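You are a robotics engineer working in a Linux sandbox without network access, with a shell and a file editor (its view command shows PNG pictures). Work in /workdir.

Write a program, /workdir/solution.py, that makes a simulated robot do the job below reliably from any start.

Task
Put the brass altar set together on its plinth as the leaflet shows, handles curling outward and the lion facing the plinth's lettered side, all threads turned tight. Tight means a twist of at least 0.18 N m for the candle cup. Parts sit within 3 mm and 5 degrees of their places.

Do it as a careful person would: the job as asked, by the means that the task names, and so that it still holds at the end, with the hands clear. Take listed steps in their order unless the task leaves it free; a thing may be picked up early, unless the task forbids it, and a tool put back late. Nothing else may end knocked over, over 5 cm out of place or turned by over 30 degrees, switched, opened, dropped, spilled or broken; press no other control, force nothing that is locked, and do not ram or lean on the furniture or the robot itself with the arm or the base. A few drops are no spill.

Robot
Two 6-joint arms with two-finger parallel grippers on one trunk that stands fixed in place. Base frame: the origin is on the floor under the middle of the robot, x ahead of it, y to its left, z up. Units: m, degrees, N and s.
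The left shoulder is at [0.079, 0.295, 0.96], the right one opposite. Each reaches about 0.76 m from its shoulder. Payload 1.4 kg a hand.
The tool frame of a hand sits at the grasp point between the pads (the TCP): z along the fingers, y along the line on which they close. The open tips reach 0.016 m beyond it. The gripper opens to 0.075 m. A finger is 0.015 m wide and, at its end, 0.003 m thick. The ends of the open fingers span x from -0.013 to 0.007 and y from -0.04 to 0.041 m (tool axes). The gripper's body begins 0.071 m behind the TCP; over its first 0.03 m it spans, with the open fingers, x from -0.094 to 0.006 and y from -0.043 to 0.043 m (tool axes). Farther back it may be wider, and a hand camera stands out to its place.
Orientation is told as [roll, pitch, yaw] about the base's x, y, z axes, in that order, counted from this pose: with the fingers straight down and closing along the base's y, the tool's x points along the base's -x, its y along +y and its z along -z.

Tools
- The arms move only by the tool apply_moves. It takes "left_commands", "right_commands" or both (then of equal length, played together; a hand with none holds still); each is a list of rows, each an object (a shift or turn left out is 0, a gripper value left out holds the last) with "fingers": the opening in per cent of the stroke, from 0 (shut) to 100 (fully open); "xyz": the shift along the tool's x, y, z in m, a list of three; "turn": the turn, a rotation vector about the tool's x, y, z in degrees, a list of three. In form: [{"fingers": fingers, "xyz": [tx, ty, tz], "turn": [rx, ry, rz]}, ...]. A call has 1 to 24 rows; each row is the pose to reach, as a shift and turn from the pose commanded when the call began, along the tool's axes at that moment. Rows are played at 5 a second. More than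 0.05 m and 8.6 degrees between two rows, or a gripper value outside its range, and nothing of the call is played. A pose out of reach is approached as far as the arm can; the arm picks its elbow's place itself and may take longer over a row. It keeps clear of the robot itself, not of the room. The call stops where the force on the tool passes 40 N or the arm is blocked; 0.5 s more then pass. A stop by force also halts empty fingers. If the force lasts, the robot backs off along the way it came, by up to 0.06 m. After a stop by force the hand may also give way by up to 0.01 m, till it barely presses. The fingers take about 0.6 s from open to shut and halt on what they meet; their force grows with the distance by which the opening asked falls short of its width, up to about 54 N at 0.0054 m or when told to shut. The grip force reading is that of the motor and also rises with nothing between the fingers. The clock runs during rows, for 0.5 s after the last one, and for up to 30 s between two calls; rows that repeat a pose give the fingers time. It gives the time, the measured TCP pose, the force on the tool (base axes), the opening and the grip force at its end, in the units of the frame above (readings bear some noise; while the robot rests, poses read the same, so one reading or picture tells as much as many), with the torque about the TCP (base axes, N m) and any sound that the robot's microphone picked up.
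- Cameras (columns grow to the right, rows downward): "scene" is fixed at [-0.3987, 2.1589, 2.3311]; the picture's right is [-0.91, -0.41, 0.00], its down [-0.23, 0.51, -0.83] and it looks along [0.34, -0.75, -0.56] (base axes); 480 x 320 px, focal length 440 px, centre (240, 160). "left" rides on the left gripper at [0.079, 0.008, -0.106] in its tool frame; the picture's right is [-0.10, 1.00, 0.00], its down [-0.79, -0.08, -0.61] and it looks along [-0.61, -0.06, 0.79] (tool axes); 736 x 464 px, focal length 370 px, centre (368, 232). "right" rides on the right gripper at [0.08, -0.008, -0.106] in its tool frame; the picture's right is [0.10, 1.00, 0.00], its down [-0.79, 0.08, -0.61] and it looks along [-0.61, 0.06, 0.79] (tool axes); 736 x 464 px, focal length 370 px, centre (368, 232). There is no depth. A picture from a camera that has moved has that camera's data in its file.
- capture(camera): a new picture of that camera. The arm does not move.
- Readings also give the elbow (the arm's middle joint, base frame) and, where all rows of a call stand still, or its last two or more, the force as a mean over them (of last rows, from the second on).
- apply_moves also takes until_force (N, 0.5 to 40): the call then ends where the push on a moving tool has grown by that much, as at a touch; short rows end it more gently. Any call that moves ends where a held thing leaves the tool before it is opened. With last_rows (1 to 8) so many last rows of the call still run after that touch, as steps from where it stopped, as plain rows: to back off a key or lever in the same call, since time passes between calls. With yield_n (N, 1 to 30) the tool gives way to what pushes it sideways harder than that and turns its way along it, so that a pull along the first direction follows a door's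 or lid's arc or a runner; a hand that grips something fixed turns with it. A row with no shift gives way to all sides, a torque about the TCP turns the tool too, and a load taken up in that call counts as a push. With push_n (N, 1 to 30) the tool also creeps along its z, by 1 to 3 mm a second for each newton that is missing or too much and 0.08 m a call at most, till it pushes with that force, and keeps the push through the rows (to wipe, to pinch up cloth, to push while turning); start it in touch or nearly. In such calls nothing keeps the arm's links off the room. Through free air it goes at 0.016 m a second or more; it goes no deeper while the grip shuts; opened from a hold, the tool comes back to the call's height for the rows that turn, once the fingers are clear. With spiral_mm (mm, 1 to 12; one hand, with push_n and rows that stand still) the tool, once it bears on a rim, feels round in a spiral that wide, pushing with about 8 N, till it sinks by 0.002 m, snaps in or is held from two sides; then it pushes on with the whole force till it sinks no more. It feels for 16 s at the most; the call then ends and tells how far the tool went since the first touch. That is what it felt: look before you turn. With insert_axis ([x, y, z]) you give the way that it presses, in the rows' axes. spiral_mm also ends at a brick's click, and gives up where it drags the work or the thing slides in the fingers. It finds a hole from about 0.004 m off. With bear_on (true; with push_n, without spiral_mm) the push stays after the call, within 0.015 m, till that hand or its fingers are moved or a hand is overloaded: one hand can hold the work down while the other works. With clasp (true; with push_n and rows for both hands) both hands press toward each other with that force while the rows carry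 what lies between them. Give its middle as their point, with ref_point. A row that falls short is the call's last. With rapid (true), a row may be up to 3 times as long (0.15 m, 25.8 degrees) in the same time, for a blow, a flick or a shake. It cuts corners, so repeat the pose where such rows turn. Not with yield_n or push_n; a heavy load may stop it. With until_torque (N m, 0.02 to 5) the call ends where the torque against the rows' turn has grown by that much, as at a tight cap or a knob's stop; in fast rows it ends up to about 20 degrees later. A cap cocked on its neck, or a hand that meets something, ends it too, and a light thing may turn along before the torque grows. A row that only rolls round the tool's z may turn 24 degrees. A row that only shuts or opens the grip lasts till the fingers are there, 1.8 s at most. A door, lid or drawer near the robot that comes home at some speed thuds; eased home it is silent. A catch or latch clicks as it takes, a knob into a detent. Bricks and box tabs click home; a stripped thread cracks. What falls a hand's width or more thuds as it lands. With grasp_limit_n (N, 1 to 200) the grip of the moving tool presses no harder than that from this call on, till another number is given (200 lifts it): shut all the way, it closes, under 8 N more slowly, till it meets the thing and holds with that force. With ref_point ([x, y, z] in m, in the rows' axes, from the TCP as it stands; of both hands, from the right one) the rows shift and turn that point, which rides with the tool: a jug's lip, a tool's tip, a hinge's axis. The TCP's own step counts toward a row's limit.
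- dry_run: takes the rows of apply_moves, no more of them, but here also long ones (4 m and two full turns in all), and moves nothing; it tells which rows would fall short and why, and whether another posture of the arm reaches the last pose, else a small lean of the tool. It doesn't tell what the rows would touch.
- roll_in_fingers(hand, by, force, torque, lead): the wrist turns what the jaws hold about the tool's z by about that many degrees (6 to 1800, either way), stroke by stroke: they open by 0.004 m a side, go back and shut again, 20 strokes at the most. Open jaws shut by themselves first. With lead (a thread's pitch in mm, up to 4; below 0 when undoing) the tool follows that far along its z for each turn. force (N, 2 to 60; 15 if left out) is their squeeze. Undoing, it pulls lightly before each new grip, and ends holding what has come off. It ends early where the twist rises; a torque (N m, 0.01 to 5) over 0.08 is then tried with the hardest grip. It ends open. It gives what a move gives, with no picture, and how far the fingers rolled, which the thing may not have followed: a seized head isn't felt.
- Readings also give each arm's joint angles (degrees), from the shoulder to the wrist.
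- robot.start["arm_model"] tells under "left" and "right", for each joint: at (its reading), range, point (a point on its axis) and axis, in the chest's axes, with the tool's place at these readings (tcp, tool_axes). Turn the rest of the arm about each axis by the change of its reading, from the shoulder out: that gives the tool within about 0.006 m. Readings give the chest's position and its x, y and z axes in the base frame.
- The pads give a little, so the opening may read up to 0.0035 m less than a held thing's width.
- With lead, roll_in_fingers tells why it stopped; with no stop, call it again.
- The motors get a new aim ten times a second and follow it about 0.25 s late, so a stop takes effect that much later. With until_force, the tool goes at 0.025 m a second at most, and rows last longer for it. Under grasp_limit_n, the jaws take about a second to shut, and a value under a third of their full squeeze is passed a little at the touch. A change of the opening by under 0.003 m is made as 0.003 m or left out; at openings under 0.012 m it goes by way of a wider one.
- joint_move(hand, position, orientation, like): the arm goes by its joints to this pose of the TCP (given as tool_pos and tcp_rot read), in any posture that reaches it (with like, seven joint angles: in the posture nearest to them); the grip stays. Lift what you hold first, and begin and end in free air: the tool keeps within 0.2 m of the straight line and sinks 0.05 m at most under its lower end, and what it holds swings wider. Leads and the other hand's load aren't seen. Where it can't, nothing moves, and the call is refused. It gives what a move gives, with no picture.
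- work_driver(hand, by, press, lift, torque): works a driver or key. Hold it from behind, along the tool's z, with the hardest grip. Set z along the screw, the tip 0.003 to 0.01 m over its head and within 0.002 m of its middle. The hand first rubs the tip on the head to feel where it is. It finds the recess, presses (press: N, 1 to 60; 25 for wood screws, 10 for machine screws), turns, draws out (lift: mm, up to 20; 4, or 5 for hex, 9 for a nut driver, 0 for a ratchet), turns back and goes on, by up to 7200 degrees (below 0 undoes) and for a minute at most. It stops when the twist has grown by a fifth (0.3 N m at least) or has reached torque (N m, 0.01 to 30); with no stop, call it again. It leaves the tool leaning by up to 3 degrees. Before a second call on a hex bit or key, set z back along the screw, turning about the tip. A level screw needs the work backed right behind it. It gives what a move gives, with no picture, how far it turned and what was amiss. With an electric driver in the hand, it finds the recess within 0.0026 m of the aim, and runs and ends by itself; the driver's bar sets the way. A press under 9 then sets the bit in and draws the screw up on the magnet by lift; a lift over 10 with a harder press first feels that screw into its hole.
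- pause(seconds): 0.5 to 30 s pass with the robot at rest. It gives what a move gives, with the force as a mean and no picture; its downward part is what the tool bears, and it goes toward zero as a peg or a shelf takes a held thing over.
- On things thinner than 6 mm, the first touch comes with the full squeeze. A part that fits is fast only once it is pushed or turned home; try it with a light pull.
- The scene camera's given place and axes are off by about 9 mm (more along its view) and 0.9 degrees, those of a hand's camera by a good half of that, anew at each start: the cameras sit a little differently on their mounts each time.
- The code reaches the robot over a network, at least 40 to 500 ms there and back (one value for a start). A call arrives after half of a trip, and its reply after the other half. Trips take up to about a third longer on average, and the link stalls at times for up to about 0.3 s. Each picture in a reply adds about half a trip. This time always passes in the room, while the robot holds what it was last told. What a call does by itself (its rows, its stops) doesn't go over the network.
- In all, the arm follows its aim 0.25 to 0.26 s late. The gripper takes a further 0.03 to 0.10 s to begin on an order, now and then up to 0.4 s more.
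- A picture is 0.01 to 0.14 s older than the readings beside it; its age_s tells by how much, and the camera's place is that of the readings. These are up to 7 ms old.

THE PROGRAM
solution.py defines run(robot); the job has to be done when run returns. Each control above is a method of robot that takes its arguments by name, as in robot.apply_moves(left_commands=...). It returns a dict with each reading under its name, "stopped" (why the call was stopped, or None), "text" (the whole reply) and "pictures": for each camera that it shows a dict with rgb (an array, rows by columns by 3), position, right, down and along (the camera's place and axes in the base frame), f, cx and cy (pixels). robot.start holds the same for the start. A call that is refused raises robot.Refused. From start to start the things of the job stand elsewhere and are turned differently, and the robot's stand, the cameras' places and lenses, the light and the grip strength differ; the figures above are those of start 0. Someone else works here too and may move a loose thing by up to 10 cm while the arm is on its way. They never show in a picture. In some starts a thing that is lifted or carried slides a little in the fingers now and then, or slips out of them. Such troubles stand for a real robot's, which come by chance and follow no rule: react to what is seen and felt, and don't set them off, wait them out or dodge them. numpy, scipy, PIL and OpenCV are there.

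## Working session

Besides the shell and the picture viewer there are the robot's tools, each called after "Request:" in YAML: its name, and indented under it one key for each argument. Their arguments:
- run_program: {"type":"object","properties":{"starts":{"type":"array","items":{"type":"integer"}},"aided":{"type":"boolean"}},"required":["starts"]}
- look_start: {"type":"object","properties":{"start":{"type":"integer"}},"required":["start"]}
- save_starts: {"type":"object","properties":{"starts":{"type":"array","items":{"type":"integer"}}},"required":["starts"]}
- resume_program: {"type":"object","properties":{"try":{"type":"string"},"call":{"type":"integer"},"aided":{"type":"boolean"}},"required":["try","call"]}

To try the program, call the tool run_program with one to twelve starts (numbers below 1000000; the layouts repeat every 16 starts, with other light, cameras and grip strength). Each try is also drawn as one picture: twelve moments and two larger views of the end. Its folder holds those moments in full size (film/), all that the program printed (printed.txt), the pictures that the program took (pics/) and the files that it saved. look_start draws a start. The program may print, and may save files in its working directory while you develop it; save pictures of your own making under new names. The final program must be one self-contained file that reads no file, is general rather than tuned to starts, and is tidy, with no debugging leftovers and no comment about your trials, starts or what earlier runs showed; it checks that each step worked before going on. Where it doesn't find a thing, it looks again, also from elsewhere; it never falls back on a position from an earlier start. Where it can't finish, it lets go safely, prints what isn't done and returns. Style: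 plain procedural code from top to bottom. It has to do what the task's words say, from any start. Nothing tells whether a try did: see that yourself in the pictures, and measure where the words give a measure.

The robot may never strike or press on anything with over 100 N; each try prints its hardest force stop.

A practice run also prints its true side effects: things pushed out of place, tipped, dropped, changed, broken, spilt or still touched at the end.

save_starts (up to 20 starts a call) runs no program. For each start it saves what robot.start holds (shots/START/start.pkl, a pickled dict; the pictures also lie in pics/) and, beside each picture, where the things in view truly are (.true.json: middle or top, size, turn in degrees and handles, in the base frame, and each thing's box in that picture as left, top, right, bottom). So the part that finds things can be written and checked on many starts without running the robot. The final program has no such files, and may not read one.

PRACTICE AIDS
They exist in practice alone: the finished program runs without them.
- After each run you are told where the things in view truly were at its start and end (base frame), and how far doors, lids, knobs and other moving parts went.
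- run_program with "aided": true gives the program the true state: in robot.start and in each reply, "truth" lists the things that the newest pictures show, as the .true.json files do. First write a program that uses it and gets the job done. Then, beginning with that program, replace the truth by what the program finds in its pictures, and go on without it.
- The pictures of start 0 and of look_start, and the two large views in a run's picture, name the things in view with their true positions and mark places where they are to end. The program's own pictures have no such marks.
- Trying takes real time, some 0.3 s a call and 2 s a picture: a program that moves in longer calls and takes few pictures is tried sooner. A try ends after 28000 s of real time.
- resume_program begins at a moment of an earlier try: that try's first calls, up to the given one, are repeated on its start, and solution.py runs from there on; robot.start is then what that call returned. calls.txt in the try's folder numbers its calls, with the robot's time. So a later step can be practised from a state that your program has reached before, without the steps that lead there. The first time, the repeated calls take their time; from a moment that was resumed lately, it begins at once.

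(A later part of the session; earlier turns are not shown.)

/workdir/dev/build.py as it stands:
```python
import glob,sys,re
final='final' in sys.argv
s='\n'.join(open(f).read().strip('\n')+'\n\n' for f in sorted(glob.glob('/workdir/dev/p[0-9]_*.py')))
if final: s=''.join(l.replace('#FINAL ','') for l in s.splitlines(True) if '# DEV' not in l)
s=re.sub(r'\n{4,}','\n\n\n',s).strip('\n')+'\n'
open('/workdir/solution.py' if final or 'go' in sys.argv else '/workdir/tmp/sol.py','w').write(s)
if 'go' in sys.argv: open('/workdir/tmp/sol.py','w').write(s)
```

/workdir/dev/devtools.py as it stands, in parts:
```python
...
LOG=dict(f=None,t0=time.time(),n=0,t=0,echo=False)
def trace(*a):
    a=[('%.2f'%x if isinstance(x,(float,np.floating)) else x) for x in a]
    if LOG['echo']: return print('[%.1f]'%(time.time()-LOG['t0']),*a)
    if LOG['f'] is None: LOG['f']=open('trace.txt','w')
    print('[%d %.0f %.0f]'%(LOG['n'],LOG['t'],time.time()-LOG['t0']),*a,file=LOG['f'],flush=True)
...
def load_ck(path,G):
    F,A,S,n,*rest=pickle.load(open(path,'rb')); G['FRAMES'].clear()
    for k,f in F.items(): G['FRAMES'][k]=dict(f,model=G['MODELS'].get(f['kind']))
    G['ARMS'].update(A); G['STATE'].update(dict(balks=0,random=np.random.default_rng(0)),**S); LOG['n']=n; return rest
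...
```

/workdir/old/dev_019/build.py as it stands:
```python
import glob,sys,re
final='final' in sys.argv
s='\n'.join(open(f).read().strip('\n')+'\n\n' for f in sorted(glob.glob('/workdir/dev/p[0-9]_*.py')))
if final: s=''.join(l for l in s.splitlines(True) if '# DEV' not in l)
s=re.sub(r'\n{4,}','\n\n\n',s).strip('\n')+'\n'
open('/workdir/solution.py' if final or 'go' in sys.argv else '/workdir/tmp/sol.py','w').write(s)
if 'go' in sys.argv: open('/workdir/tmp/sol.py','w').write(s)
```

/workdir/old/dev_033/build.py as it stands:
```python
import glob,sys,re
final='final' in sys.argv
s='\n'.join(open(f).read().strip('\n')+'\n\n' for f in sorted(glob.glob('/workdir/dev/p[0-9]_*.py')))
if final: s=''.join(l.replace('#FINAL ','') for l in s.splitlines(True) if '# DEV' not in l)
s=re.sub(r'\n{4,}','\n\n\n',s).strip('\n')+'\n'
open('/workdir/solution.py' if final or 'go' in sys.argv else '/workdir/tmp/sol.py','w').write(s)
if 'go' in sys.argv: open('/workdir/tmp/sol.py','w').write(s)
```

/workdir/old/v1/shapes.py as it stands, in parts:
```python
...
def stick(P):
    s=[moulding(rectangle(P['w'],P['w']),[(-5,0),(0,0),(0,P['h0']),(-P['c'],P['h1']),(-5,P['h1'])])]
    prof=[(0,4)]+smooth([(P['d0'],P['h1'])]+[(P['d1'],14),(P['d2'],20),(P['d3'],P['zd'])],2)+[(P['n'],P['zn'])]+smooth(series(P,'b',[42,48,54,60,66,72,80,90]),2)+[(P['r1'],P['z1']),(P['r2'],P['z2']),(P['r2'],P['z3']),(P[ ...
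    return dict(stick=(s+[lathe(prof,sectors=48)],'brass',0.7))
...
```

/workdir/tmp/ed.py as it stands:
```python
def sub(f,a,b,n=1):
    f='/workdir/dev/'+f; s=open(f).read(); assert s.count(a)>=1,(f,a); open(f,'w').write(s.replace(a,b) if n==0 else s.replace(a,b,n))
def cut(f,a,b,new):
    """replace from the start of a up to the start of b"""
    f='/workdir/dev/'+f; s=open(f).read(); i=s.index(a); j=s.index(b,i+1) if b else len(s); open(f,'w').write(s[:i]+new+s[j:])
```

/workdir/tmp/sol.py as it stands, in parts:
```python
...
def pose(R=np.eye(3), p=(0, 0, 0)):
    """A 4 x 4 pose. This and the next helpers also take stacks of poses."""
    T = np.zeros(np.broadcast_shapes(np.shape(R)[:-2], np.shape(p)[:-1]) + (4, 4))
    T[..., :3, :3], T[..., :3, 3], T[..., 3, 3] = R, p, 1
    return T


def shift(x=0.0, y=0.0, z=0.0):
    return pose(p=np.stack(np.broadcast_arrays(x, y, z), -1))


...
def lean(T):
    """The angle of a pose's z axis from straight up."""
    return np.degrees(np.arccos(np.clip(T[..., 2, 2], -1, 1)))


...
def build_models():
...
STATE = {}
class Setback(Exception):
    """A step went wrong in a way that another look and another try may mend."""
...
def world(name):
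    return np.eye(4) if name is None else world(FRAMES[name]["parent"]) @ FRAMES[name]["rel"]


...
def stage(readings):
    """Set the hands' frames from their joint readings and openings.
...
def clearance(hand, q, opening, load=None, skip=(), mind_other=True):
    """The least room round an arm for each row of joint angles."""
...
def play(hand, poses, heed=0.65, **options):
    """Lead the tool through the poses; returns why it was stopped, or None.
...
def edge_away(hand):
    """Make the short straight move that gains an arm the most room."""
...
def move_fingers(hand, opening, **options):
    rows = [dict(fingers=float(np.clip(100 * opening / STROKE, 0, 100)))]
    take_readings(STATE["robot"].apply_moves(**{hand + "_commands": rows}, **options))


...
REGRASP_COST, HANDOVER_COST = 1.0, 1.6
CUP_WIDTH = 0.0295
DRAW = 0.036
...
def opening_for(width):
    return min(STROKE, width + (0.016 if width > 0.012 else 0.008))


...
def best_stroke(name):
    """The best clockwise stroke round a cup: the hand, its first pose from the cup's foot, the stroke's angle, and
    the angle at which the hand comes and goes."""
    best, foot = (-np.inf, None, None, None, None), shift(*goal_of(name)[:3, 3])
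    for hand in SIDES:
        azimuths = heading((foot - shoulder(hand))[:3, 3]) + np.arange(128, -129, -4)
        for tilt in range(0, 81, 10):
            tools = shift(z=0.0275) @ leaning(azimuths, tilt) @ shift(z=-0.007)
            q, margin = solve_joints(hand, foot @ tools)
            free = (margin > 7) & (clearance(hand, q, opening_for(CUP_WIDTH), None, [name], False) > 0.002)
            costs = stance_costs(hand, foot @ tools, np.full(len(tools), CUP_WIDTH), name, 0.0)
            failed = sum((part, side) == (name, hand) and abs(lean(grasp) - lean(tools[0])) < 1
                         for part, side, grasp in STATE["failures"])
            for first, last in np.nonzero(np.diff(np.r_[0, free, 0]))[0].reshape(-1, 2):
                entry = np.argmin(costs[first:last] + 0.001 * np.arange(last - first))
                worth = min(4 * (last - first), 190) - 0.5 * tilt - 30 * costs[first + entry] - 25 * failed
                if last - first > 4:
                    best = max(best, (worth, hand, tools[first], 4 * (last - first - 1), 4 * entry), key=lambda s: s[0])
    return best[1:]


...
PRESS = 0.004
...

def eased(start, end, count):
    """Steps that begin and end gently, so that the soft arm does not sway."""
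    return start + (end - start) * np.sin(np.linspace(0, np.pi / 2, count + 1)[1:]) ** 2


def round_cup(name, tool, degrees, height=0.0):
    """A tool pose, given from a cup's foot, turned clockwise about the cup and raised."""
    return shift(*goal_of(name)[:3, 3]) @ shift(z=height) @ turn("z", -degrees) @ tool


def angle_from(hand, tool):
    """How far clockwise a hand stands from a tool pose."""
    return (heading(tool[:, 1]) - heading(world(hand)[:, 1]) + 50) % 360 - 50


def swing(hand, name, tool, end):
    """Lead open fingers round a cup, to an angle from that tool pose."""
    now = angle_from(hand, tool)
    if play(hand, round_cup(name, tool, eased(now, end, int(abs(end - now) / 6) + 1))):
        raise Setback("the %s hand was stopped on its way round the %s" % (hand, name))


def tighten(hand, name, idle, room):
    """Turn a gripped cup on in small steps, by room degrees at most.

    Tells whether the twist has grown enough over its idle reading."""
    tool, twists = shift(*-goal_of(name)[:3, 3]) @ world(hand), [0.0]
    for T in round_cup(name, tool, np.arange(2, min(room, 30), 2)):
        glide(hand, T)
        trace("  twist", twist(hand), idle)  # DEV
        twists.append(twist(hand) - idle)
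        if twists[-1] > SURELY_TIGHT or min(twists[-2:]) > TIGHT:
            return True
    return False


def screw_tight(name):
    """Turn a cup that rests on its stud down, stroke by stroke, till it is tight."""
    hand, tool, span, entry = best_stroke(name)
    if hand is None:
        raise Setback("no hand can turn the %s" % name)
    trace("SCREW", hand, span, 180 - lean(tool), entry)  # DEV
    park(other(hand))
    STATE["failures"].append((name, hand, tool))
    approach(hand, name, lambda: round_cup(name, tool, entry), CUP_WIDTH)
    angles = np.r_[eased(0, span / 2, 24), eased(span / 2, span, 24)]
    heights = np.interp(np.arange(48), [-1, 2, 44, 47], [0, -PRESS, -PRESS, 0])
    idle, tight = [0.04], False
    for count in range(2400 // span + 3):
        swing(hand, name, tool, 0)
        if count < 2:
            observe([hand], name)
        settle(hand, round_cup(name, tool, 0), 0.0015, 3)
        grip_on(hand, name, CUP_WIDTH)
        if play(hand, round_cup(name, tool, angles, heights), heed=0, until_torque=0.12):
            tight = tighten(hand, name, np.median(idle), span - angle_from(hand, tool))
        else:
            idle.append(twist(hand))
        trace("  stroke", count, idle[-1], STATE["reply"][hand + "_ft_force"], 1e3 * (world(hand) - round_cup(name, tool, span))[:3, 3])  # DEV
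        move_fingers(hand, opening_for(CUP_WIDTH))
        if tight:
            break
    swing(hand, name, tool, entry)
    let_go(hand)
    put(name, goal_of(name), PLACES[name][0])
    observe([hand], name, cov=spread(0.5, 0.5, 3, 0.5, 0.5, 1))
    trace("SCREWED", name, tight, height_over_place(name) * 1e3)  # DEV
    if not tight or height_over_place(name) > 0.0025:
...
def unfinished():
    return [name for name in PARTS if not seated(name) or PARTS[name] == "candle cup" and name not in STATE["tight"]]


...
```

View /workdir/tmp/m.png

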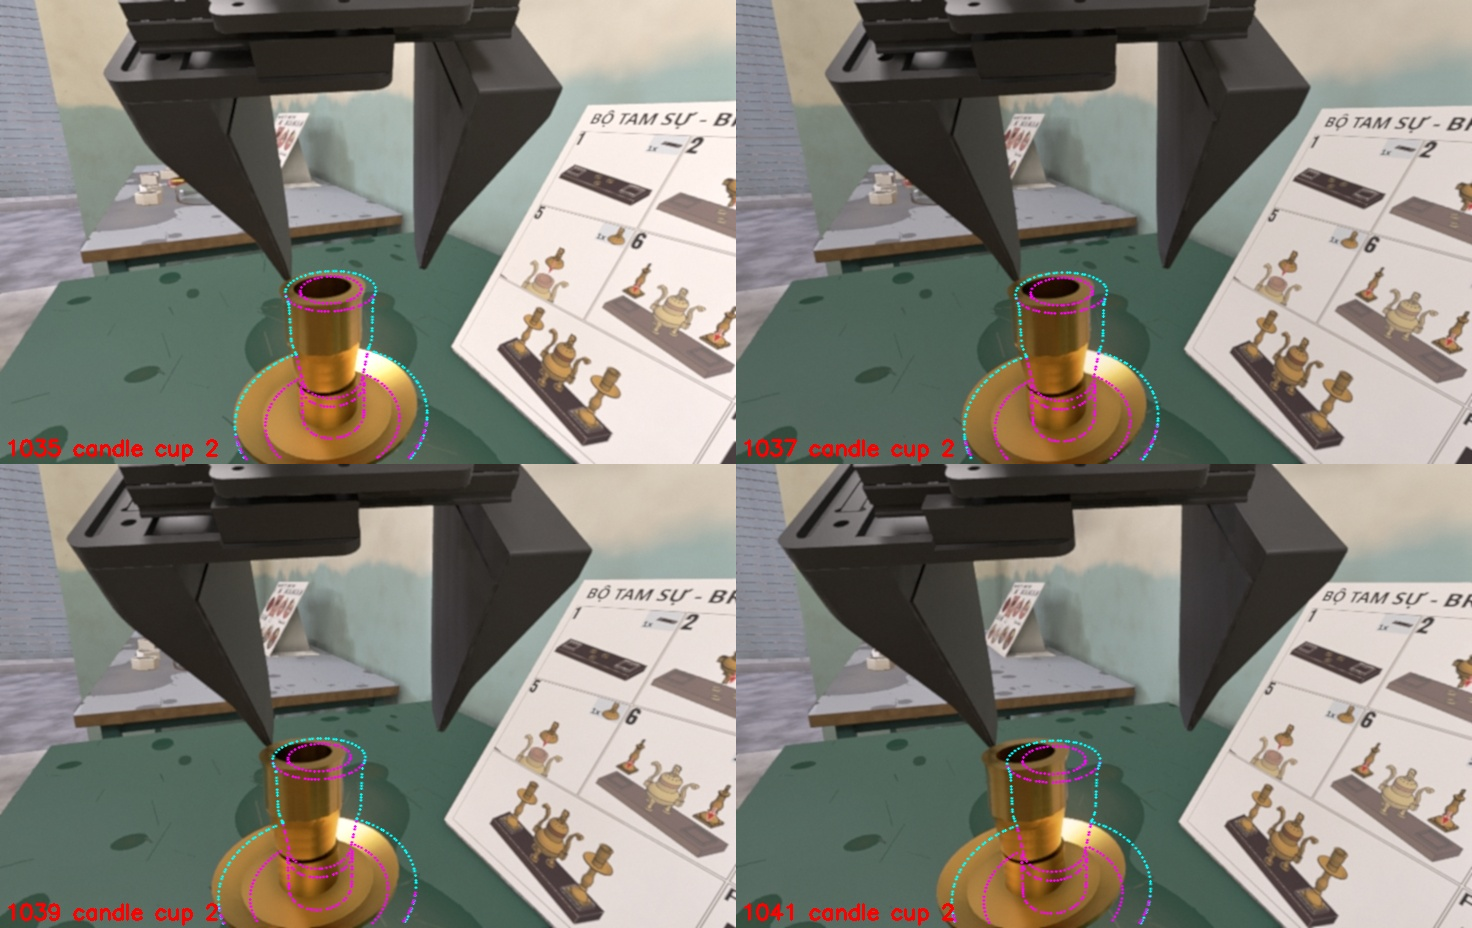

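```bash
cd /workdir; rm -f tmp/exp_on; python3 - <<'E'
import sys; sys.path.insert(0,'tmp')
from ed import *
cut('p8_skills.py','def eased(start, end, count):','def round_cup(','''def eased(start, end):
    """Angles in runs of 24 rows that begin and end gently, so that the soft arm keeps to its way."""
    runs = int(abs(end - start) / 70) + 1
    return start + (end - start) * (np.arange(runs)[:, None] + np.sin(np.arange(1, 25) * np.pi / 48) ** 2) / runs


''')
cut('p8_skills.py','def swing(hand, name, tool, end):','def tighten(','''def swing(hand, name, tool, end):
    """Lead open fingers round a cup, to an angle from that tool pose. Should one ride up on it, lift it off."""
    for poses in round_cup(name, tool, eased(angle_from(hand, tool), end)):
        if play(hand, poses) or (world(hand) - poses[-1])[2, 3] > 0.007:
            play(hand, [shift(z=0.003) @ world(hand)], heed=0)
            edge_away(hand)
            raise Setback("the %s hand met something on its way round the %s" % (hand, name))
        trace("  swung", 1e3 * (world(hand) - poses[-1])[:3, 3])  # DEV


''')
sub('p8_skills.py','''lambda: round_cup(name, tool, entry), CUP_WIDTH)
    angles = np.r_[eased(0, span / 2, 24), eased(span / 2, span, 24)]
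    heights = np.interp(np.arange(48), [-1, 2, 44, 47], [0, -PRESS, -PRESS, 0])
''','''lambda: round_cup(name, tool, entry), CUP_ROOM)
    angles = eased(0, span).ravel()
    heights = np.r_[1 / 3, 2 / 3, np.ones(len(angles) - 5), 2 / 3, 1 / 3, 0] * -PRESS
''')
sub('p8_skills.py','move_fingers(hand, opening_for(CUP_WIDTH))','move_fingers(hand, opening_for(CUP_ROOM))')
sub('p7_plan.py','CUP_WIDTH = 0.0295','CUP_WIDTH, CUP_ROOM = 0.0295, 0.042')
sub('p7_plan.py','clearance(hand, q, opening_for(CUP_WIDTH), None','clearance(hand, q, opening_for(CUP_ROOM), None')
sub('p7_plan.py','np.full(len(tools), CUP_WIDTH)','np.full(len(tools), CUP_ROOM)')
E
python3 dev/build.py go; cat > tmp/t30.py <<'E'
import os; os.environ['OPENBLAS_NUM_THREADS']='1'
import sys,glob,re; sys.path.insert(0,'tmp'); sys.path.insert(0,'dev')
import sol, devtools, numpy as np
G=vars(sol); devtools.LOG['echo']=True
sol.build_models()
for tr in sorted(glob.glob('runs/0[23][0-9]_*/trace.txt')):
    r=int(tr[5:8])
    if r<29 or r>33: continue
    for l in open(tr):
        m=re.match(r'\[(\d+) .*\] SCREW (.*)',l)
        if m:
            ck=os.path.dirname(tr)+'/ck/%04d.pkl'%int(m[1])
            if not os.path.exists(ck): continue
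            devtools.load_ck(ck,G); sol.stage(sol.STATE['readings']); sol.STATE['failures']=[]
            n=sol.unfinished()[0]; o=[]
            for w in (0.0295,0.036,0.042):
                sol.CUP_ROOM=w; h,t,s,e=sol.best_stroke(n); o.append('%s %s t%.0f e%s'%(h,s,180-sol.lean(t),e) if h else 'NONE')
            print(tr[5:17],n[-1],' | '.join(o),flush=True)
E
python3 tmp/t30.py
```

```text
029_start16/ 1 right 128 t80 e32 | right 128 t80 e32 | right 128 t80 e32
029_start16/ 2 left 144 t40 e28 | left 144 t40 e28 | left 144 t40 e28
029_start20/ 1 right 144 t60 e24 | right 144 t60 e24 | right 144 t60 e24
029_start20/ 2 left 168 t20 e76 | left 168 t20 e76 | left 168 t20 e76
029_start20/ 2 left 168 t20 e76 | left 168 t20 e76 | left 168 t20 e76
029_start31/ 1 right 144 t60 e28 | right 144 t60 e28 | right 144 t60 e28
029_start31/ 2 left 192 t20 e84 | left 192 t20 e84 | left 192 t20 e84
029_start34/ 1 right 144 t40 e28 | right 144 t40 e28 | right 144 t40 e28
029_start34/ 1 right 144 t40 e28 | right 144 t40 e28 | right 144 t40 e28
029_start34/ 2 left 152 t30 e48 | left 152 t30 e48 | left 152 t30 e48
029_start34/ 2 left 152 t30 e48 | left 152 t30 e48 | left 152 t30 e48
029_start34/ 2 left 152 t40 e32 | left 152 t40 e32 | left 152 t40 e32
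029_start34/ 2 left 152 t30 e48 | left 152 t30 e48 | left 152 t30 e48
029_start34/ 2 left 152 t30 e48 | left 152 t30 e48 | left 152 t30 e48
029_start34/ 2 left 152 t30 e48 | left 152 t30 e48 | left 152 t30 e48
029_start34/ 2 left 152 t30 e48 | left 152 t30 e48 | left 152 t30 e48
029_start34/ 2 left 152 t30 e48 | left 152 t30 e48 | left 152 t30 e48
029_start34/ 2 left 152 t30 e48 | left 152 t30 e48 | left 152 t30 e48
029_start34/ 2 left 152 t30 e48 | left 152 t30 e48 | left 152 t30 e48
029_start34/ 2 left 152 t30 e48 | left 152 t30 e48 | left 152 t30 e48
030_start17/ 1 right 120 t80 e28 | right 120 t80 e28 | right 120 t80 e28
030_start17/ 1 right 124 t80 e28 | right 124 t80 e28 | right 124 t80 e28
030_start17/ 1 right 124 t80 e28 | right 124 t80 e28 | right 124 t80 e28
030_start17/ 1 right 124 t80 e28 | right 124 t80 e28 | right 124 t80 e28
030_start17/ 1 right 124 t80 e28 | right 124 t80 e28 | right 124 t80 e28
030_start17/ 1 right 120 t80 e28 | right 120 t80 e28 | right 120 t80 e28
030_start17/ 1 right 124 t80 e28 | right 124 t80 e28 | right 124 t80 e28
030_start17/ 1 right 124 t80 e28 | right 124 t80 e28 | right 124 t80 e28
030_start17/ 1 right 120 t80 e28 | right 120 t80 e28 | right 120 t80 e28
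030_start22/ 1 right 136 t80 e36 | right 136 t80 e36 | right 136 t80 e36
030_start22/ 1 right 136 t80 e36 | right 136 t80 e36 | right 136 t80 e36
030_start22/ 2 left 152 t40 e32 | left 152 t40 e32 | left 152 t40 e32
030_start24/ 1 left 200 t20 e84 | left 200 t20 e84 | left 200 t20 e84
030_start24/ 2 left 220 t10 e104 | left 220 t10 e104 | left 220 t10 e104
031_start19/ 1 left 128 t40 e24 | left 128 t40 e24 | left 128 t40 e24
031_start19/ 2 left 180 t20 e76 | left 180 t20 e76 | left 180 t20 e76
032_start25/ 1 right 152 t30 e44 | right 152 t30 e44 | right 152 t30 e44
032_start25/ 2 left 192 t20 e80 | left 192 t20 e80 | left 192 t20 e80
032_start26/ 1 left 132 t40 e24 | left 132 t40 e24 | left 132 t40 e24
032_start26/ 2 left 184 t20 e80 | left 184 t20 e80 | left 184 t20 e80
032_start29/ 1 right 136 t80 e36 | right 136 t80 e36 | right 136 t80 e36
032_start29/ 2 left 140 t40 e32 | left 140 t40 e32 | left 140 t40 e32
032_start30/ 1 left 144 t40 e28 | left 144 t40 e28 | left 144 t40 e28
032_start30/ 2 left 168 t20 e76 | left 168 t20 e76 | left 168 t20 e76
033_start32/ 1 right 128 t80 e32 | right 128 t80 e32 | right 128 t80 e32
033_start32/ 2 left 144 t40 e28 | left 144 t40 e28 | left 144 t40 e28
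033_start33/ 1 right 124 t80 e28 | right 124 t80 e28 | right 124 t80 e28
033_start33/ 2 left 136 t40 e28 | left 136 t40 e28 | left 136 t40 e28
033_start33/ 2 left 144 t50 e24 | left 144 t50 e24 | left 144 t50 e24
033_start35/ 1 left 128 t40 e24 | left 128 t40 e24 | left 128 t40 e24
033_start35/ 2 left 176 t20 e76 | left 176 t20 e76 | left 176 t20 e76
033_start36/ 1 right 144 t60 e24 | right 144 t60 e24 | right 144 t60 e24
033_start36/ 2 left 168 t20 e76 | left 168 t20 e76 | left 168 t20 e76
```

```bash
cd /workdir; sed -i 's|runs = int(abs(end - start) / 70) + 1|runs = int(abs(end - start) / 80) + 1|' dev/p8_skills.py; python3 dev/build.py go; ls tmp/exp_on
nproc
```

```text
2
ls: cannot access 'tmp/exp_on': No such file or directory
```

Request:
run_program:
  starts: [37,38,39,40,43,44,49,50]

```text
start 37: the program ran to its end; ended at 1661 s after 861 calls; force stops 0; side effects: none; picture: runs/044_start37/film.png
truly, at the start (base frame, m): wooden plinth middle [0.533, 0.098, 0.757], turned -89.0 degrees; brass censer middle [0.532, 0.377, 0.788], turned -17.0 degrees; lion lid middle [0.412, 0.359, 0.771], turned -166.0 degrees; curled handle middle [0.409, -0.027, 0.747], turned 59.0 degrees; brass candlestick middle [0.697, -0.05, 0.806], turned 10.0 degrees; drip pan middle [0.388, -0.275, 0.748], turned -180.0 degrees; curled handle middle [0.412, 0.06, 0.747], turned 98.0 degrees; brass candlestick middle [0.708, 0.078, 0.806], turned -117.0 degrees; drip pan middle [0.534, -0.261, 0.748], turned -10.0 degrees; candle cup middle [0.654, -0.134, 0.755], turned 77.0 degrees; candle cup middle [0.56, -0.372, 0.755], turned 62.0 degrees
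truly, at the end (base frame, m): wooden plinth middle [0.533, 0.098, 0.757], turned -90.0 degrees; brass censer middle [0.533, 0.098, 0.815], turned -89.0 degrees; copper ash cup middle [0.534, 0.098, 0.853], turned 119.0 degrees; lion lid middle [0.534, 0.098, 0.899], turned -89.0 degrees; curled handle middle [0.534, 0.041, 0.86], turned -89.0 degrees; brass candlestick middle [0.534, -0.032, 0.832], turned -1.0 degrees; drip pan middle [0.534, -0.031, 0.879], turned -86.0 degrees; curled handle middle [0.532, 0.153, 0.86], turned 92.0 degrees; brass candlestick middle [0.532, 0.228, 0.832], turned -91.0 degrees; drip pan middle [0.532, 0.229, 0.879], turned 65.0 degrees; candle cup middle [0.532, 0.228, 0.905], turned -22.0 degrees; candle cup middle [0.534, -0.032, 0.905], turned -158.0 degrees
The altar set is put together.

start 38: the program ran to its end; ended at 1826 s after 987 calls; force stops 0; side effects: none; picture: runs/044_start38/film.png
truly, at the start (base frame, m): wooden plinth middle [0.555, 0.15, 0.757], turned -90.0 degrees; brass censer middle [0.707, 0.246, 0.788], turned 42.0 degrees; copper ash cup middle [0.426, 0.348, 0.763], turned 47.0 degrees; lion lid middle [0.401, 0.48, 0.771], turned 133.0 degrees; curled handle middle [0.633, 0.454, 0.747], turned -50.0 degrees; brass candlestick middle [0.666, -0.132, 0.806], turned -152.0 degrees; drip pan middle [0.516, -0.314, 0.748], turned 91.0 degrees; curled handle middle [0.41, -0.073, 0.747], turned 175.0 degrees; brass candlestick middle [0.621, -0.238, 0.806], turned 10.0 degrees; drip pan middle [0.5, -0.143, 0.748], turned 118.0 degrees; candle cup middle [0.447, 0.174, 0.755], turned 37.0 degrees; candle cup middle [0.463, 0.269, 0.755], turned 8.0 degrees
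truly, at the end (base frame, m): wooden plinth middle [0.555, 0.15, 0.757], turned -90.0 degrees; brass censer middle [0.555, 0.15, 0.815], turned -89.0 degrees; copper ash cup middle [0.555, 0.151, 0.853], turned -28.0 degrees; lion lid middle [0.555, 0.151, 0.899], turned -89.0 degrees; curled handle middle [0.554, 0.205, 0.86], turned 91.0 degrees; brass candlestick middle [0.555, 0.28, 0.832], turned 88.0 degrees; drip pan middle [0.554, 0.019, 0.879], turned 169.0 degrees; curled handle middle [0.555, 0.095, 0.86], turned -91.0 degrees; brass candlestick middle [0.555, 0.02, 0.832], turned -2.0 degrees; drip pan middle [0.555, 0.28, 0.879], turned 156.0 degrees; candle cup middle [0.555, 0.02, 0.905], turned -161.0 degrees; candle cup middle [0.555, 0.28, 0.905], turned -127.0 degrees
Setback: the plinth is not seen by both hands
Setback: the handle 2 is not where it should be
The altar set is put together.

start 39: the program ran to its end; ended at 2027 s after 965 calls; force stops 0; side effects: none; picture: runs/044_start39/film.png
truly, at the start (base frame, m): wooden plinth middle [0.625, 0.071, 0.757], turned -105.0 degrees; brass censer middle [0.484, 0.435, 0.788], turned -174.0 degrees; copper ash cup middle [0.32, 0.285, 0.763], turned -56.0 degrees; lion lid middle [0.416, 0.289, 0.771], turned -161.0 degrees; curled handle middle [0.561, 0.336, 0.747], turned -62.0 degrees; brass candlestick middle [0.612, -0.173, 0.806], turned 24.0 degrees; drip pan middle [0.378, -0.159, 0.748], turned 6.0 degrees; curled handle middle [0.38, -0.008, 0.747], turned 133.0 degrees; brass candlestick middle [0.604, -0.334, 0.806], turned -141.0 degrees; drip pan middle [0.399, -0.436, 0.748], turned -165.0 degrees; candle cup middle [0.404, 0.08, 0.755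], turned 166.0 degrees; candle cup middle [0.524, -0.226, 0.755], turned 140.0 degrees
truly, at the end (base frame, m): wooden plinth middle [0.625, 0.071, 0.757], turned -105.0 degrees; brass censer middle [0.626, 0.072, 0.815], turned -105.0 degrees; copper ash cup middle [0.627, 0.072, 0.853], turned -11.0 degrees; lion lid middle [0.627, 0.072, 0.899], turned -105.0 degrees; curled handle middle [0.64, 0.125, 0.86], turned 76.0 degrees; brass candlestick middle [0.658, 0.197, 0.832], turned 74.0 degrees; drip pan middle [0.659, 0.197, 0.879], turned 50.0 degrees; curled handle middle [0.612, 0.019, 0.86], turned -105.0 degrees; brass candlestick middle [0.592, -0.054, 0.832], turned -106.0 degrees; drip pan middle [0.592, -0.054, 0.879], turned -173.0 degrees; candle cup middle [0.658, 0.197, 0.905], turned -173.0 degrees; candle cup middle [0.592, -0.054, 0.905], turned 156.0 degrees
Setback: the left arm was stopped on its way: stopped in row 7 (left hand): the held thing left the tool; the commanded pose is now the measured one
Setback: the candlestick 2 does not sit well
The altar set is put together.

start 40: the program ran to its end; ended at 1596 s after 884 calls; force stops 0; side effects: none; picture: runs/044_start40/film.png
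truly, at the start (base frame, m): wooden plinth middle [0.436, 0.21, 0.757], turned -98.0 degrees; brass censer middle [0.554, 0.508, 0.788], turned -140.0 degrees; copper ash cup middle [0.273, 0.394, 0.763], turned 53.0 degrees; lion lid middle [0.351, 0.52, 0.771], turned 126.0 degrees; curled handle middle [0.307, 0.318, 0.75], turned -144.0 degrees; brass candlestick middle [0.629, 0.006, 0.806], turned -154.0 degrees; drip pan middle [0.3, -0.111, 0.748], turned 82.0 degrees; curled handle middle [0.273, 0.498, 0.747], turned -6.0 degrees; brass candlestick middle [0.534, -0.117, 0.806], turned 93.0 degrees; drip pan middle [0.44, -0.054, 0.748], turned 18.0 degrees; candle cup middle [0.595, 0.246, 0.755], turned 102.0 degrees; candle cup middle [0.292, 0.071, 0.755], turned 61.0 degrees
truly, at the end (base frame, m): wooden plinth middle [0.436, 0.21, 0.757], turned -98.0 degrees; brass censer middle [0.437, 0.21, 0.815], turned -98.0 degrees; copper ash cup middle [0.437, 0.21, 0.853], turned 45.0 degrees; lion lid middle [0.437, 0.21, 0.899], turned -99.0 degrees; curled handle middle [0.429, 0.157, 0.86], turned -98.0 degrees; brass candlestick middle [0.455, 0.339, 0.832], turned 170.0 degrees; drip pan middle [0.418, 0.081, 0.879], turned 123.0 degrees; curled handle middle [0.445, 0.264, 0.86], turned 82.0 degrees; brass candlestick middle [0.418, 0.081, 0.832], turned 170.0 degrees; drip pan middle [0.456, 0.338, 0.879], turned 14.0 degrees; candle cup middle [0.455, 0.339, 0.905], turned -164.0 degrees; candle cup middle [0.418, 0.081, 0.905], turned 101.0 degrees
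Setback: the fingers did not close on the candlestick 1
The altar set is put together.

start 43: the program ran to its end; ended at 727 s after 357 calls; force stops 0; side effects: none; picture: runs/044_start43/film.png
truly, at the start (base frame, m): wooden plinth middle [0.478, 0.179, 0.757], turned -85.0 degrees; brass censer middle [0.664, 0.507, 0.788], turned 155.0 degrees; copper ash cup middle [0.339, 0.346, 0.763], turned 91.0 degrees; lion lid middle [0.507, 0.465, 0.771], turned -171.0 degrees; curled handle middle [0.331, 0.033, 0.747], turned -131.0 degrees; brass candlestick middle [0.6, -0.128, 0.806], turned 10.0 degrees; drip pan middle [0.653, 0.156, 0.748], turned 173.0 degrees; curled handle middle [0.362, 0.434, 0.747], turned -153.0 degrees; drip pan middle [0.441, -0.222, 0.748], turned 22.0 degrees; candle cup middle [0.321, 0.286, 0.755], turned 54.0 degrees; candle cup middle [0.495, -0.104, 0.755], turned 4.0 degrees
truly, at the end (base frame, m): wooden plinth middle [0.478, 0.179, 0.757], turned -85.0 degrees; brass censer middle [0.785, 0.507, 0.784], turned -155.0 degrees; copper ash cup middle [0.339, 0.346, 0.763], turned 91.0 degrees; lion lid middle [0.507, 0.465, 0.771], turned -171.0 degrees; curled handle middle [0.331, 0.033, 0.747], turned -131.0 degrees; brass candlestick middle [0.6, -0.128, 0.806], turned 10.0 degrees; drip pan middle [0.653, 0.156, 0.748], turned 173.0 degrees; curled handle middle [0.362, 0.434, 0.747], turned -153.0 degrees; brass candlestick middle [0.638, -0.269, 0.806], turned 48.0 degrees; drip pan middle [0.441, -0.222, 0.748], turned 22.0 degrees; candle cup middle [0.321, 0.286, 0.755], turned 54.0 degrees; candle cup middle [0.495, -0.104, 0.755], turned 4.0 degrees
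Setback: the censer is not where it should be
Setback: the censer cannot be brought to its place from where it seems to be
Setback: the censer cannot be brought to its place from where it seems to be
Setback: the censer cannot be brought to its place from where it seems to be
Setback: the censer cannot be brought to its place from where it seems to be
Setback: the censer cannot be brought to its place from where it seems to be
Setback: the censer cannot be brought to its place from where it seems to be
Setback: the censer cannot be brought to its place from where it seems to be
Setback: the censer cannot be brought to its place from where it seems to be
Setback: the censer cannot be brought to its place from where it seems to be
Setback: the censer cannot be brought to its place from where it seems to be
Setback: the censer cannot be brought to its place from where it seems to be
Setback: the censer cannot be brought to its place from where it seems to be
Not done: censer, ash cup, handle 1, handle 2, lid, candlestick 1, candlestick 2, drip pan 1, drip pan 2, candle cup 1, candle cup 2

start 44: the program ran to its end; ended at 1815 s after 875 calls; force stops 0; side effects: none; picture: runs/044_start44/film.png
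truly, at the start (base frame, m): wooden plinth middle [0.466, 0.085, 0.757], turned -90.0 degrees; brass censer middle [0.553, 0.438, 0.788], turned 51.0 degrees; copper ash cup middle [0.354, 0.301, 0.763], turned -13.0 degrees; lion lid middle [0.612, 0.31, 0.771], turned 89.0 degrees; curled handle middle [0.27, 0.301, 0.747], turned 2.0 degrees; brass candlestick middle [0.578, -0.273, 0.806], turned -6.0 degrees; drip pan middle [0.33, -0.191, 0.748], turned -48.0 degrees; curled handle middle [0.336, 0.43, 0.747], turned 46.0 degrees; brass candlestick middle [0.318, -0.288, 0.806], turned 174.0 degrees; drip pan middle [0.583, -0.157, 0.748], turned 83.0 degrees; candle cup middle [0.613, 0.153, 0.755], turned -95.0 degrees; candle cup middle [0.331, -0.044, 0.755], turned -79.0 degrees
truly, at the end (base frame, m): wooden plinth middle [0.467, 0.085, 0.757], turned -90.0 degrees; brass censer middle [0.467, 0.085, 0.815], turned -90.0 degrees; copper ash cup middle [0.467, 0.085, 0.853], turned -105.0 degrees; lion lid middle [0.468, 0.085, 0.899], turned -90.0 degrees; curled handle middle [0.466, 0.031, 0.86], turned -90.0 degrees; brass candlestick middle [0.467, 0.215, 0.832], turned -2.0 degrees; drip pan middle [0.466, -0.044, 0.879], turned 26.0 degrees; curled handle middle [0.467, 0.14, 0.86], turned 88.0 degrees; brass candlestick middle [0.467, -0.045, 0.832], turned -2.0 degrees; drip pan middle [0.468, 0.215, 0.879], turned 97.0 degrees; candle cup middle [0.467, 0.215, 0.905], turned -59.0 degrees; candle cup middle [0.467, -0.045, 0.905], turned -123.0 degrees
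Setback: no free way for the left arm
Setback: the candle cup 2 is not where it should be
Setback: the left arm was stopped on its way: stopped in row 1 (left hand): the held thing left the tool; the commanded pose is now the measured one
The altar set is put together.

start 49: the program ran to its end; ended at 1889 s after 909 calls; force stops 0; side effects: none; picture: runs/044_start49/film.png
truly, at the start (base frame, m): wooden plinth middle [0.555, 0.2, 0.757], turned -90.0 degrees; brass censer middle [0.632, 0.504, 0.788], turned 140.0 degrees; copper ash cup middle [0.362, 0.433, 0.763], turned 94.0 degrees; lion lid middle [0.454, 0.47, 0.771], turned 132.0 degrees; curled handle middle [0.46, 0.215, 0.747], turned 50.0 degrees; brass candlestick middle [0.702, -0.014, 0.806], turned -130.0 degrees; drip pan middle [0.447, -0.091, 0.748], turned -89.0 degrees; curled handle middle [0.352, 0.346, 0.747], turned -129.0 degrees; brass candlestick middle [0.703, -0.19, 0.806], turned 5.0 degrees; drip pan middle [0.423, 0.013, 0.748], turned 24.0 degrees; candle cup middle [0.459, 0.12, 0.755], turned 176.0 degrees; candle cup middle [0.447, 0.351, 0.755], turned 156.0 degrees
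truly, at the end (base frame, m): wooden plinth middle [0.556, 0.2, 0.757], turned -90.0 degrees; brass censer middle [0.557, 0.2, 0.815], turned -90.0 degrees; copper ash cup middle [0.557, 0.201, 0.853], turned 110.0 degrees; lion lid middle [0.558, 0.201, 0.899], turned -90.0 degrees; curled handle middle [0.556, 0.145, 0.86], turned -91.0 degrees; brass candlestick middle [0.556, 0.33, 0.832], turned -91.0 degrees; drip pan middle [0.556, 0.07, 0.879], turned -76.0 degrees; curled handle middle [0.556, 0.255, 0.86], turned 93.0 degrees; brass candlestick middle [0.556, 0.07, 0.832], turned -2.0 degrees; drip pan middle [0.557, 0.33, 0.879], turned 52.0 degrees; candle cup middle [0.556, 0.07, 0.905], turned -158.0 degrees; candle cup middle [0.556, 0.33, 0.905], turned 153.0 degrees
The altar set is put together.

start 50: the program ran to its end; ended at 1778 s after 849 calls; force stops 0; side effects: none; picture: runs/044_start50/film.png
truly, at the start (base frame, m): wooden plinth middle [0.528, 0.021, 0.757], turned -90.0 degrees; brass censer middle [0.597, 0.304, 0.788], turned -102.0 degrees; copper ash cup middle [0.698, 0.071, 0.763], turned 158.0 degrees; lion lid middle [0.486, 0.383, 0.771], turned -107.0 degrees; curled handle middle [0.368, 0.083, 0.747], turned 157.0 degrees; brass candlestick middle [0.662, -0.047, 0.806], turned 53.0 degrees; drip pan middle [0.579, -0.316, 0.748], turned -99.0 degrees; curled handle middle [0.402, -0.097, 0.747], turned -102.0 degrees; brass candlestick middle [0.723, -0.246, 0.806], turned -12.0 degrees; drip pan middle [0.469, -0.306, 0.748], turned -19.0 degrees; candle cup middle [0.465, 0.241, 0.755], turned 86.0 degrees; candle cup middle [0.476, -0.206, 0.755], turned 34.0 degrees
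truly, at the end (base frame, m): wooden plinth middle [0.529, 0.021, 0.757], turned -91.0 degrees; brass censer middle [0.529, 0.021, 0.815], turned -91.0 degrees; copper ash cup middle [0.53, 0.021, 0.853], turned 156.0 degrees; lion lid middle [0.53, 0.021, 0.899], turned -91.0 degrees; curled handle middle [0.53, 0.075, 0.86], turned 90.0 degrees; brass candlestick middle [0.53, 0.151, 0.832], turned -2.0 degrees; drip pan middle [0.527, -0.11, 0.879], turned -73.0 degrees; curled handle middle [0.528, -0.034, 0.86], turned -91.0 degrees; brass candlestick middle [0.527, -0.109, 0.832], turned -2.0 degrees; drip pan middle [0.53, 0.151, 0.879], turned -23.0 degrees; candle cup middle [0.53, 0.151, 0.905], turned -74.0 degrees; candle cup middle [0.527, -0.109, 0.905], turned -115.0 degrees
Setback: the right arm was stopped on its way: stopped in row 4 (right hand): the held thing left the tool; the commanded pose is now the measured one
Setback: the left arm was stopped on its way: stopped in row 1 (left hand): the held thing left the tool; the commanded pose is now the measured one
The altar set is put together.
```

```bash
cd /workdir; grep -vE "lock" runs/044_start43/trace.txt | cut -c1-220 | head -50; ls runs/044_start43/snaps | head -30
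```

```text
[28 41 61]   sight left 0 [  0.96  77.     0.9    0.73 130.     0.75]
[28 41 61]   sight left 1 [  0.96  78.     0.89   0.01 128.     0.  ]
[28 41 62]   sight left 0 [ 0.97 99.    0.97  0.72 85.    0.82]
[28 41 62]   sight left 1 [  0.96  97.     0.65   0.03 102.     0.04]
[28 41 64]   sight left 0 [  0.98 222.     0.95   0.84 167.     0.9 ]
[28 41 64]   sight left 1 [  0.99 221.     0.96   0.   169.     0.  ]
[28 41 65]   sight left 0 [  0.97 108.     0.92   0.73  74.     0.74]
[28 41 66]   sight left 1 [  0.96 110.     0.92   0.    77.     0.  ]
[28 41 67]   sight left 0 [  0.97 130.     0.93   0.69  32.     0.67]
[28 41 67]   sight left 1 [  0.95 130.     0.96   0.    33.     0.  ]
[28 41 68]   sight left 0 [  0.99 206.     0.93   0.83 143.     0.88]
[28 41 69]   sight left 1 [  0.98 205.     0.93   0.   154.     0.  ]
[28 41 71]   sight right 0 [0. 0. 0. 0. 0. 0.]
[28 41 71]   sight right 1 [0. 0. 0. 0. 0. 0.]
[28 41 71]   sight right 0 [0. 0. 0. 0. 0. 0.]
[28 41 71]   sight right 1 [0. 0. 0. 0. 0. 0.]
[28 41 72]   sight right 0 [ 0.95 53.    0.93  0.    0.    0.  ]
[28 41 73]   sight right 1 [ 0.94 50.    0.92  0.    0.    0.  ]
[28 41 74]   sight right 0 [  0.96  70.     0.96   0.8  108.     0.82]
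[28 41 74]   sight right 1 [  0.96  70.     0.8    0.11 108.     0.17]
[28 41 75]   sight right 0 [ 0.96 73.    0.95  0.    0.    0.  ]
[28 41 76]   sight right 1 [ 0.96 74.    0.95  0.    0.    0.  ]
[28 41 77]   sight right 0 [  0.96 152.     0.96   0.93 163.     0.89]
[28 41 78]   sight right 1 [  0.9  149.     0.76   0.14 169.     0.12]
[28 41 86] plinth 8 [   0.99 1057.      0.95    0.79  910.      0.84]
[28 41 90] leaflet 0.86 [0.84 0.17] 4.00
[28 41 112]   try ash cup 0.92 0.00 [0.34 0.35] 0.93 251 0.88
[28 41 114]   try drip pan 0.92 0.00 [0.66 0.16] 0.99 302 0.87
[28 41 115]   try lid 0.89 0.00 [0.51 0.46] 0.70 299 0.64
[28 41 116]   try candlestick 0.88 0.00 [ 0.6  -0.13] 0.96 527 0.88
[28 41 117]   try drip pan 0.88 0.00 [ 0.44 -0.22] 0.88 251 0.76
[28 41 119]   try lid 0.87 0.00 [0.51 0.46] 0.93 308 0.77
[28 41 120]   try lid 0.87 0.00 [0.51 0.46] 0.91 300 0.75
[28 41 121]   try lid 0.86 0.00 [0.51 0.46] 0.81 303 0.70
[28 41 123]   try candlestick 0.86 0.00 [ 0.64 -0.27] 0.96 413 0.88
[28 41 124]   try candle cup 0.85 79.27 [ 0.51 -0.1 ] 0.99 213 0.95
[28 41 125]   try candle cup 0.84 79.27 [0.34 0.3 ] 0.92 180 0.89
[28 41 126]   try ash cup 0.84 180.00 [0.35 0.35] 0.43 239 0.33
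[28 41 128]   try censer 0.81 0.00 [0.67 0.51] 0.95 509 0.88
[28 41 129]   try handle 0.81 89.80 [ 0.39 -0.2 ] 0.36 275 0.30
[28 41 130]   try candle cup 0.80 79.27 [ 0.47 -0.21] 0.34 186 0.38
[28 41 131]   try drip pan 0.79 180.00 [ 0.44 -0.22] 0.88 252 0.48
[28 41 133]   try candlestick 0.76 97.52 [0.49 0.46] 0.16 476 0.33
[28 41 134]   try candlestick 0.76 97.52 [ 0.58 -0.13] 0.22 472 0.32
[28 41 135]   try handle 0.76 89.80 [0.39 0.41] 0.89 193 0.85
[28 41 137]   try lid 0.75 105.70 [0.49 0.47] 0.45 285 0.53
[28 41 137]   try handle 0.75 77.17 [0.37 0.01] 0.60 261 0.47
[28 41 139]   try lid 0.75 113.95 [0.49 0.46] 0.47 266 0.54
[28 41 140]   try lid 0.75 105.70 [0.49 0.47] 0.34 343 0.51
[28 41 141]   try handle 0.75 89.80 [0.37 0.01] 0.94 278 0.85
0032a.jpg
0033a.jpg
```

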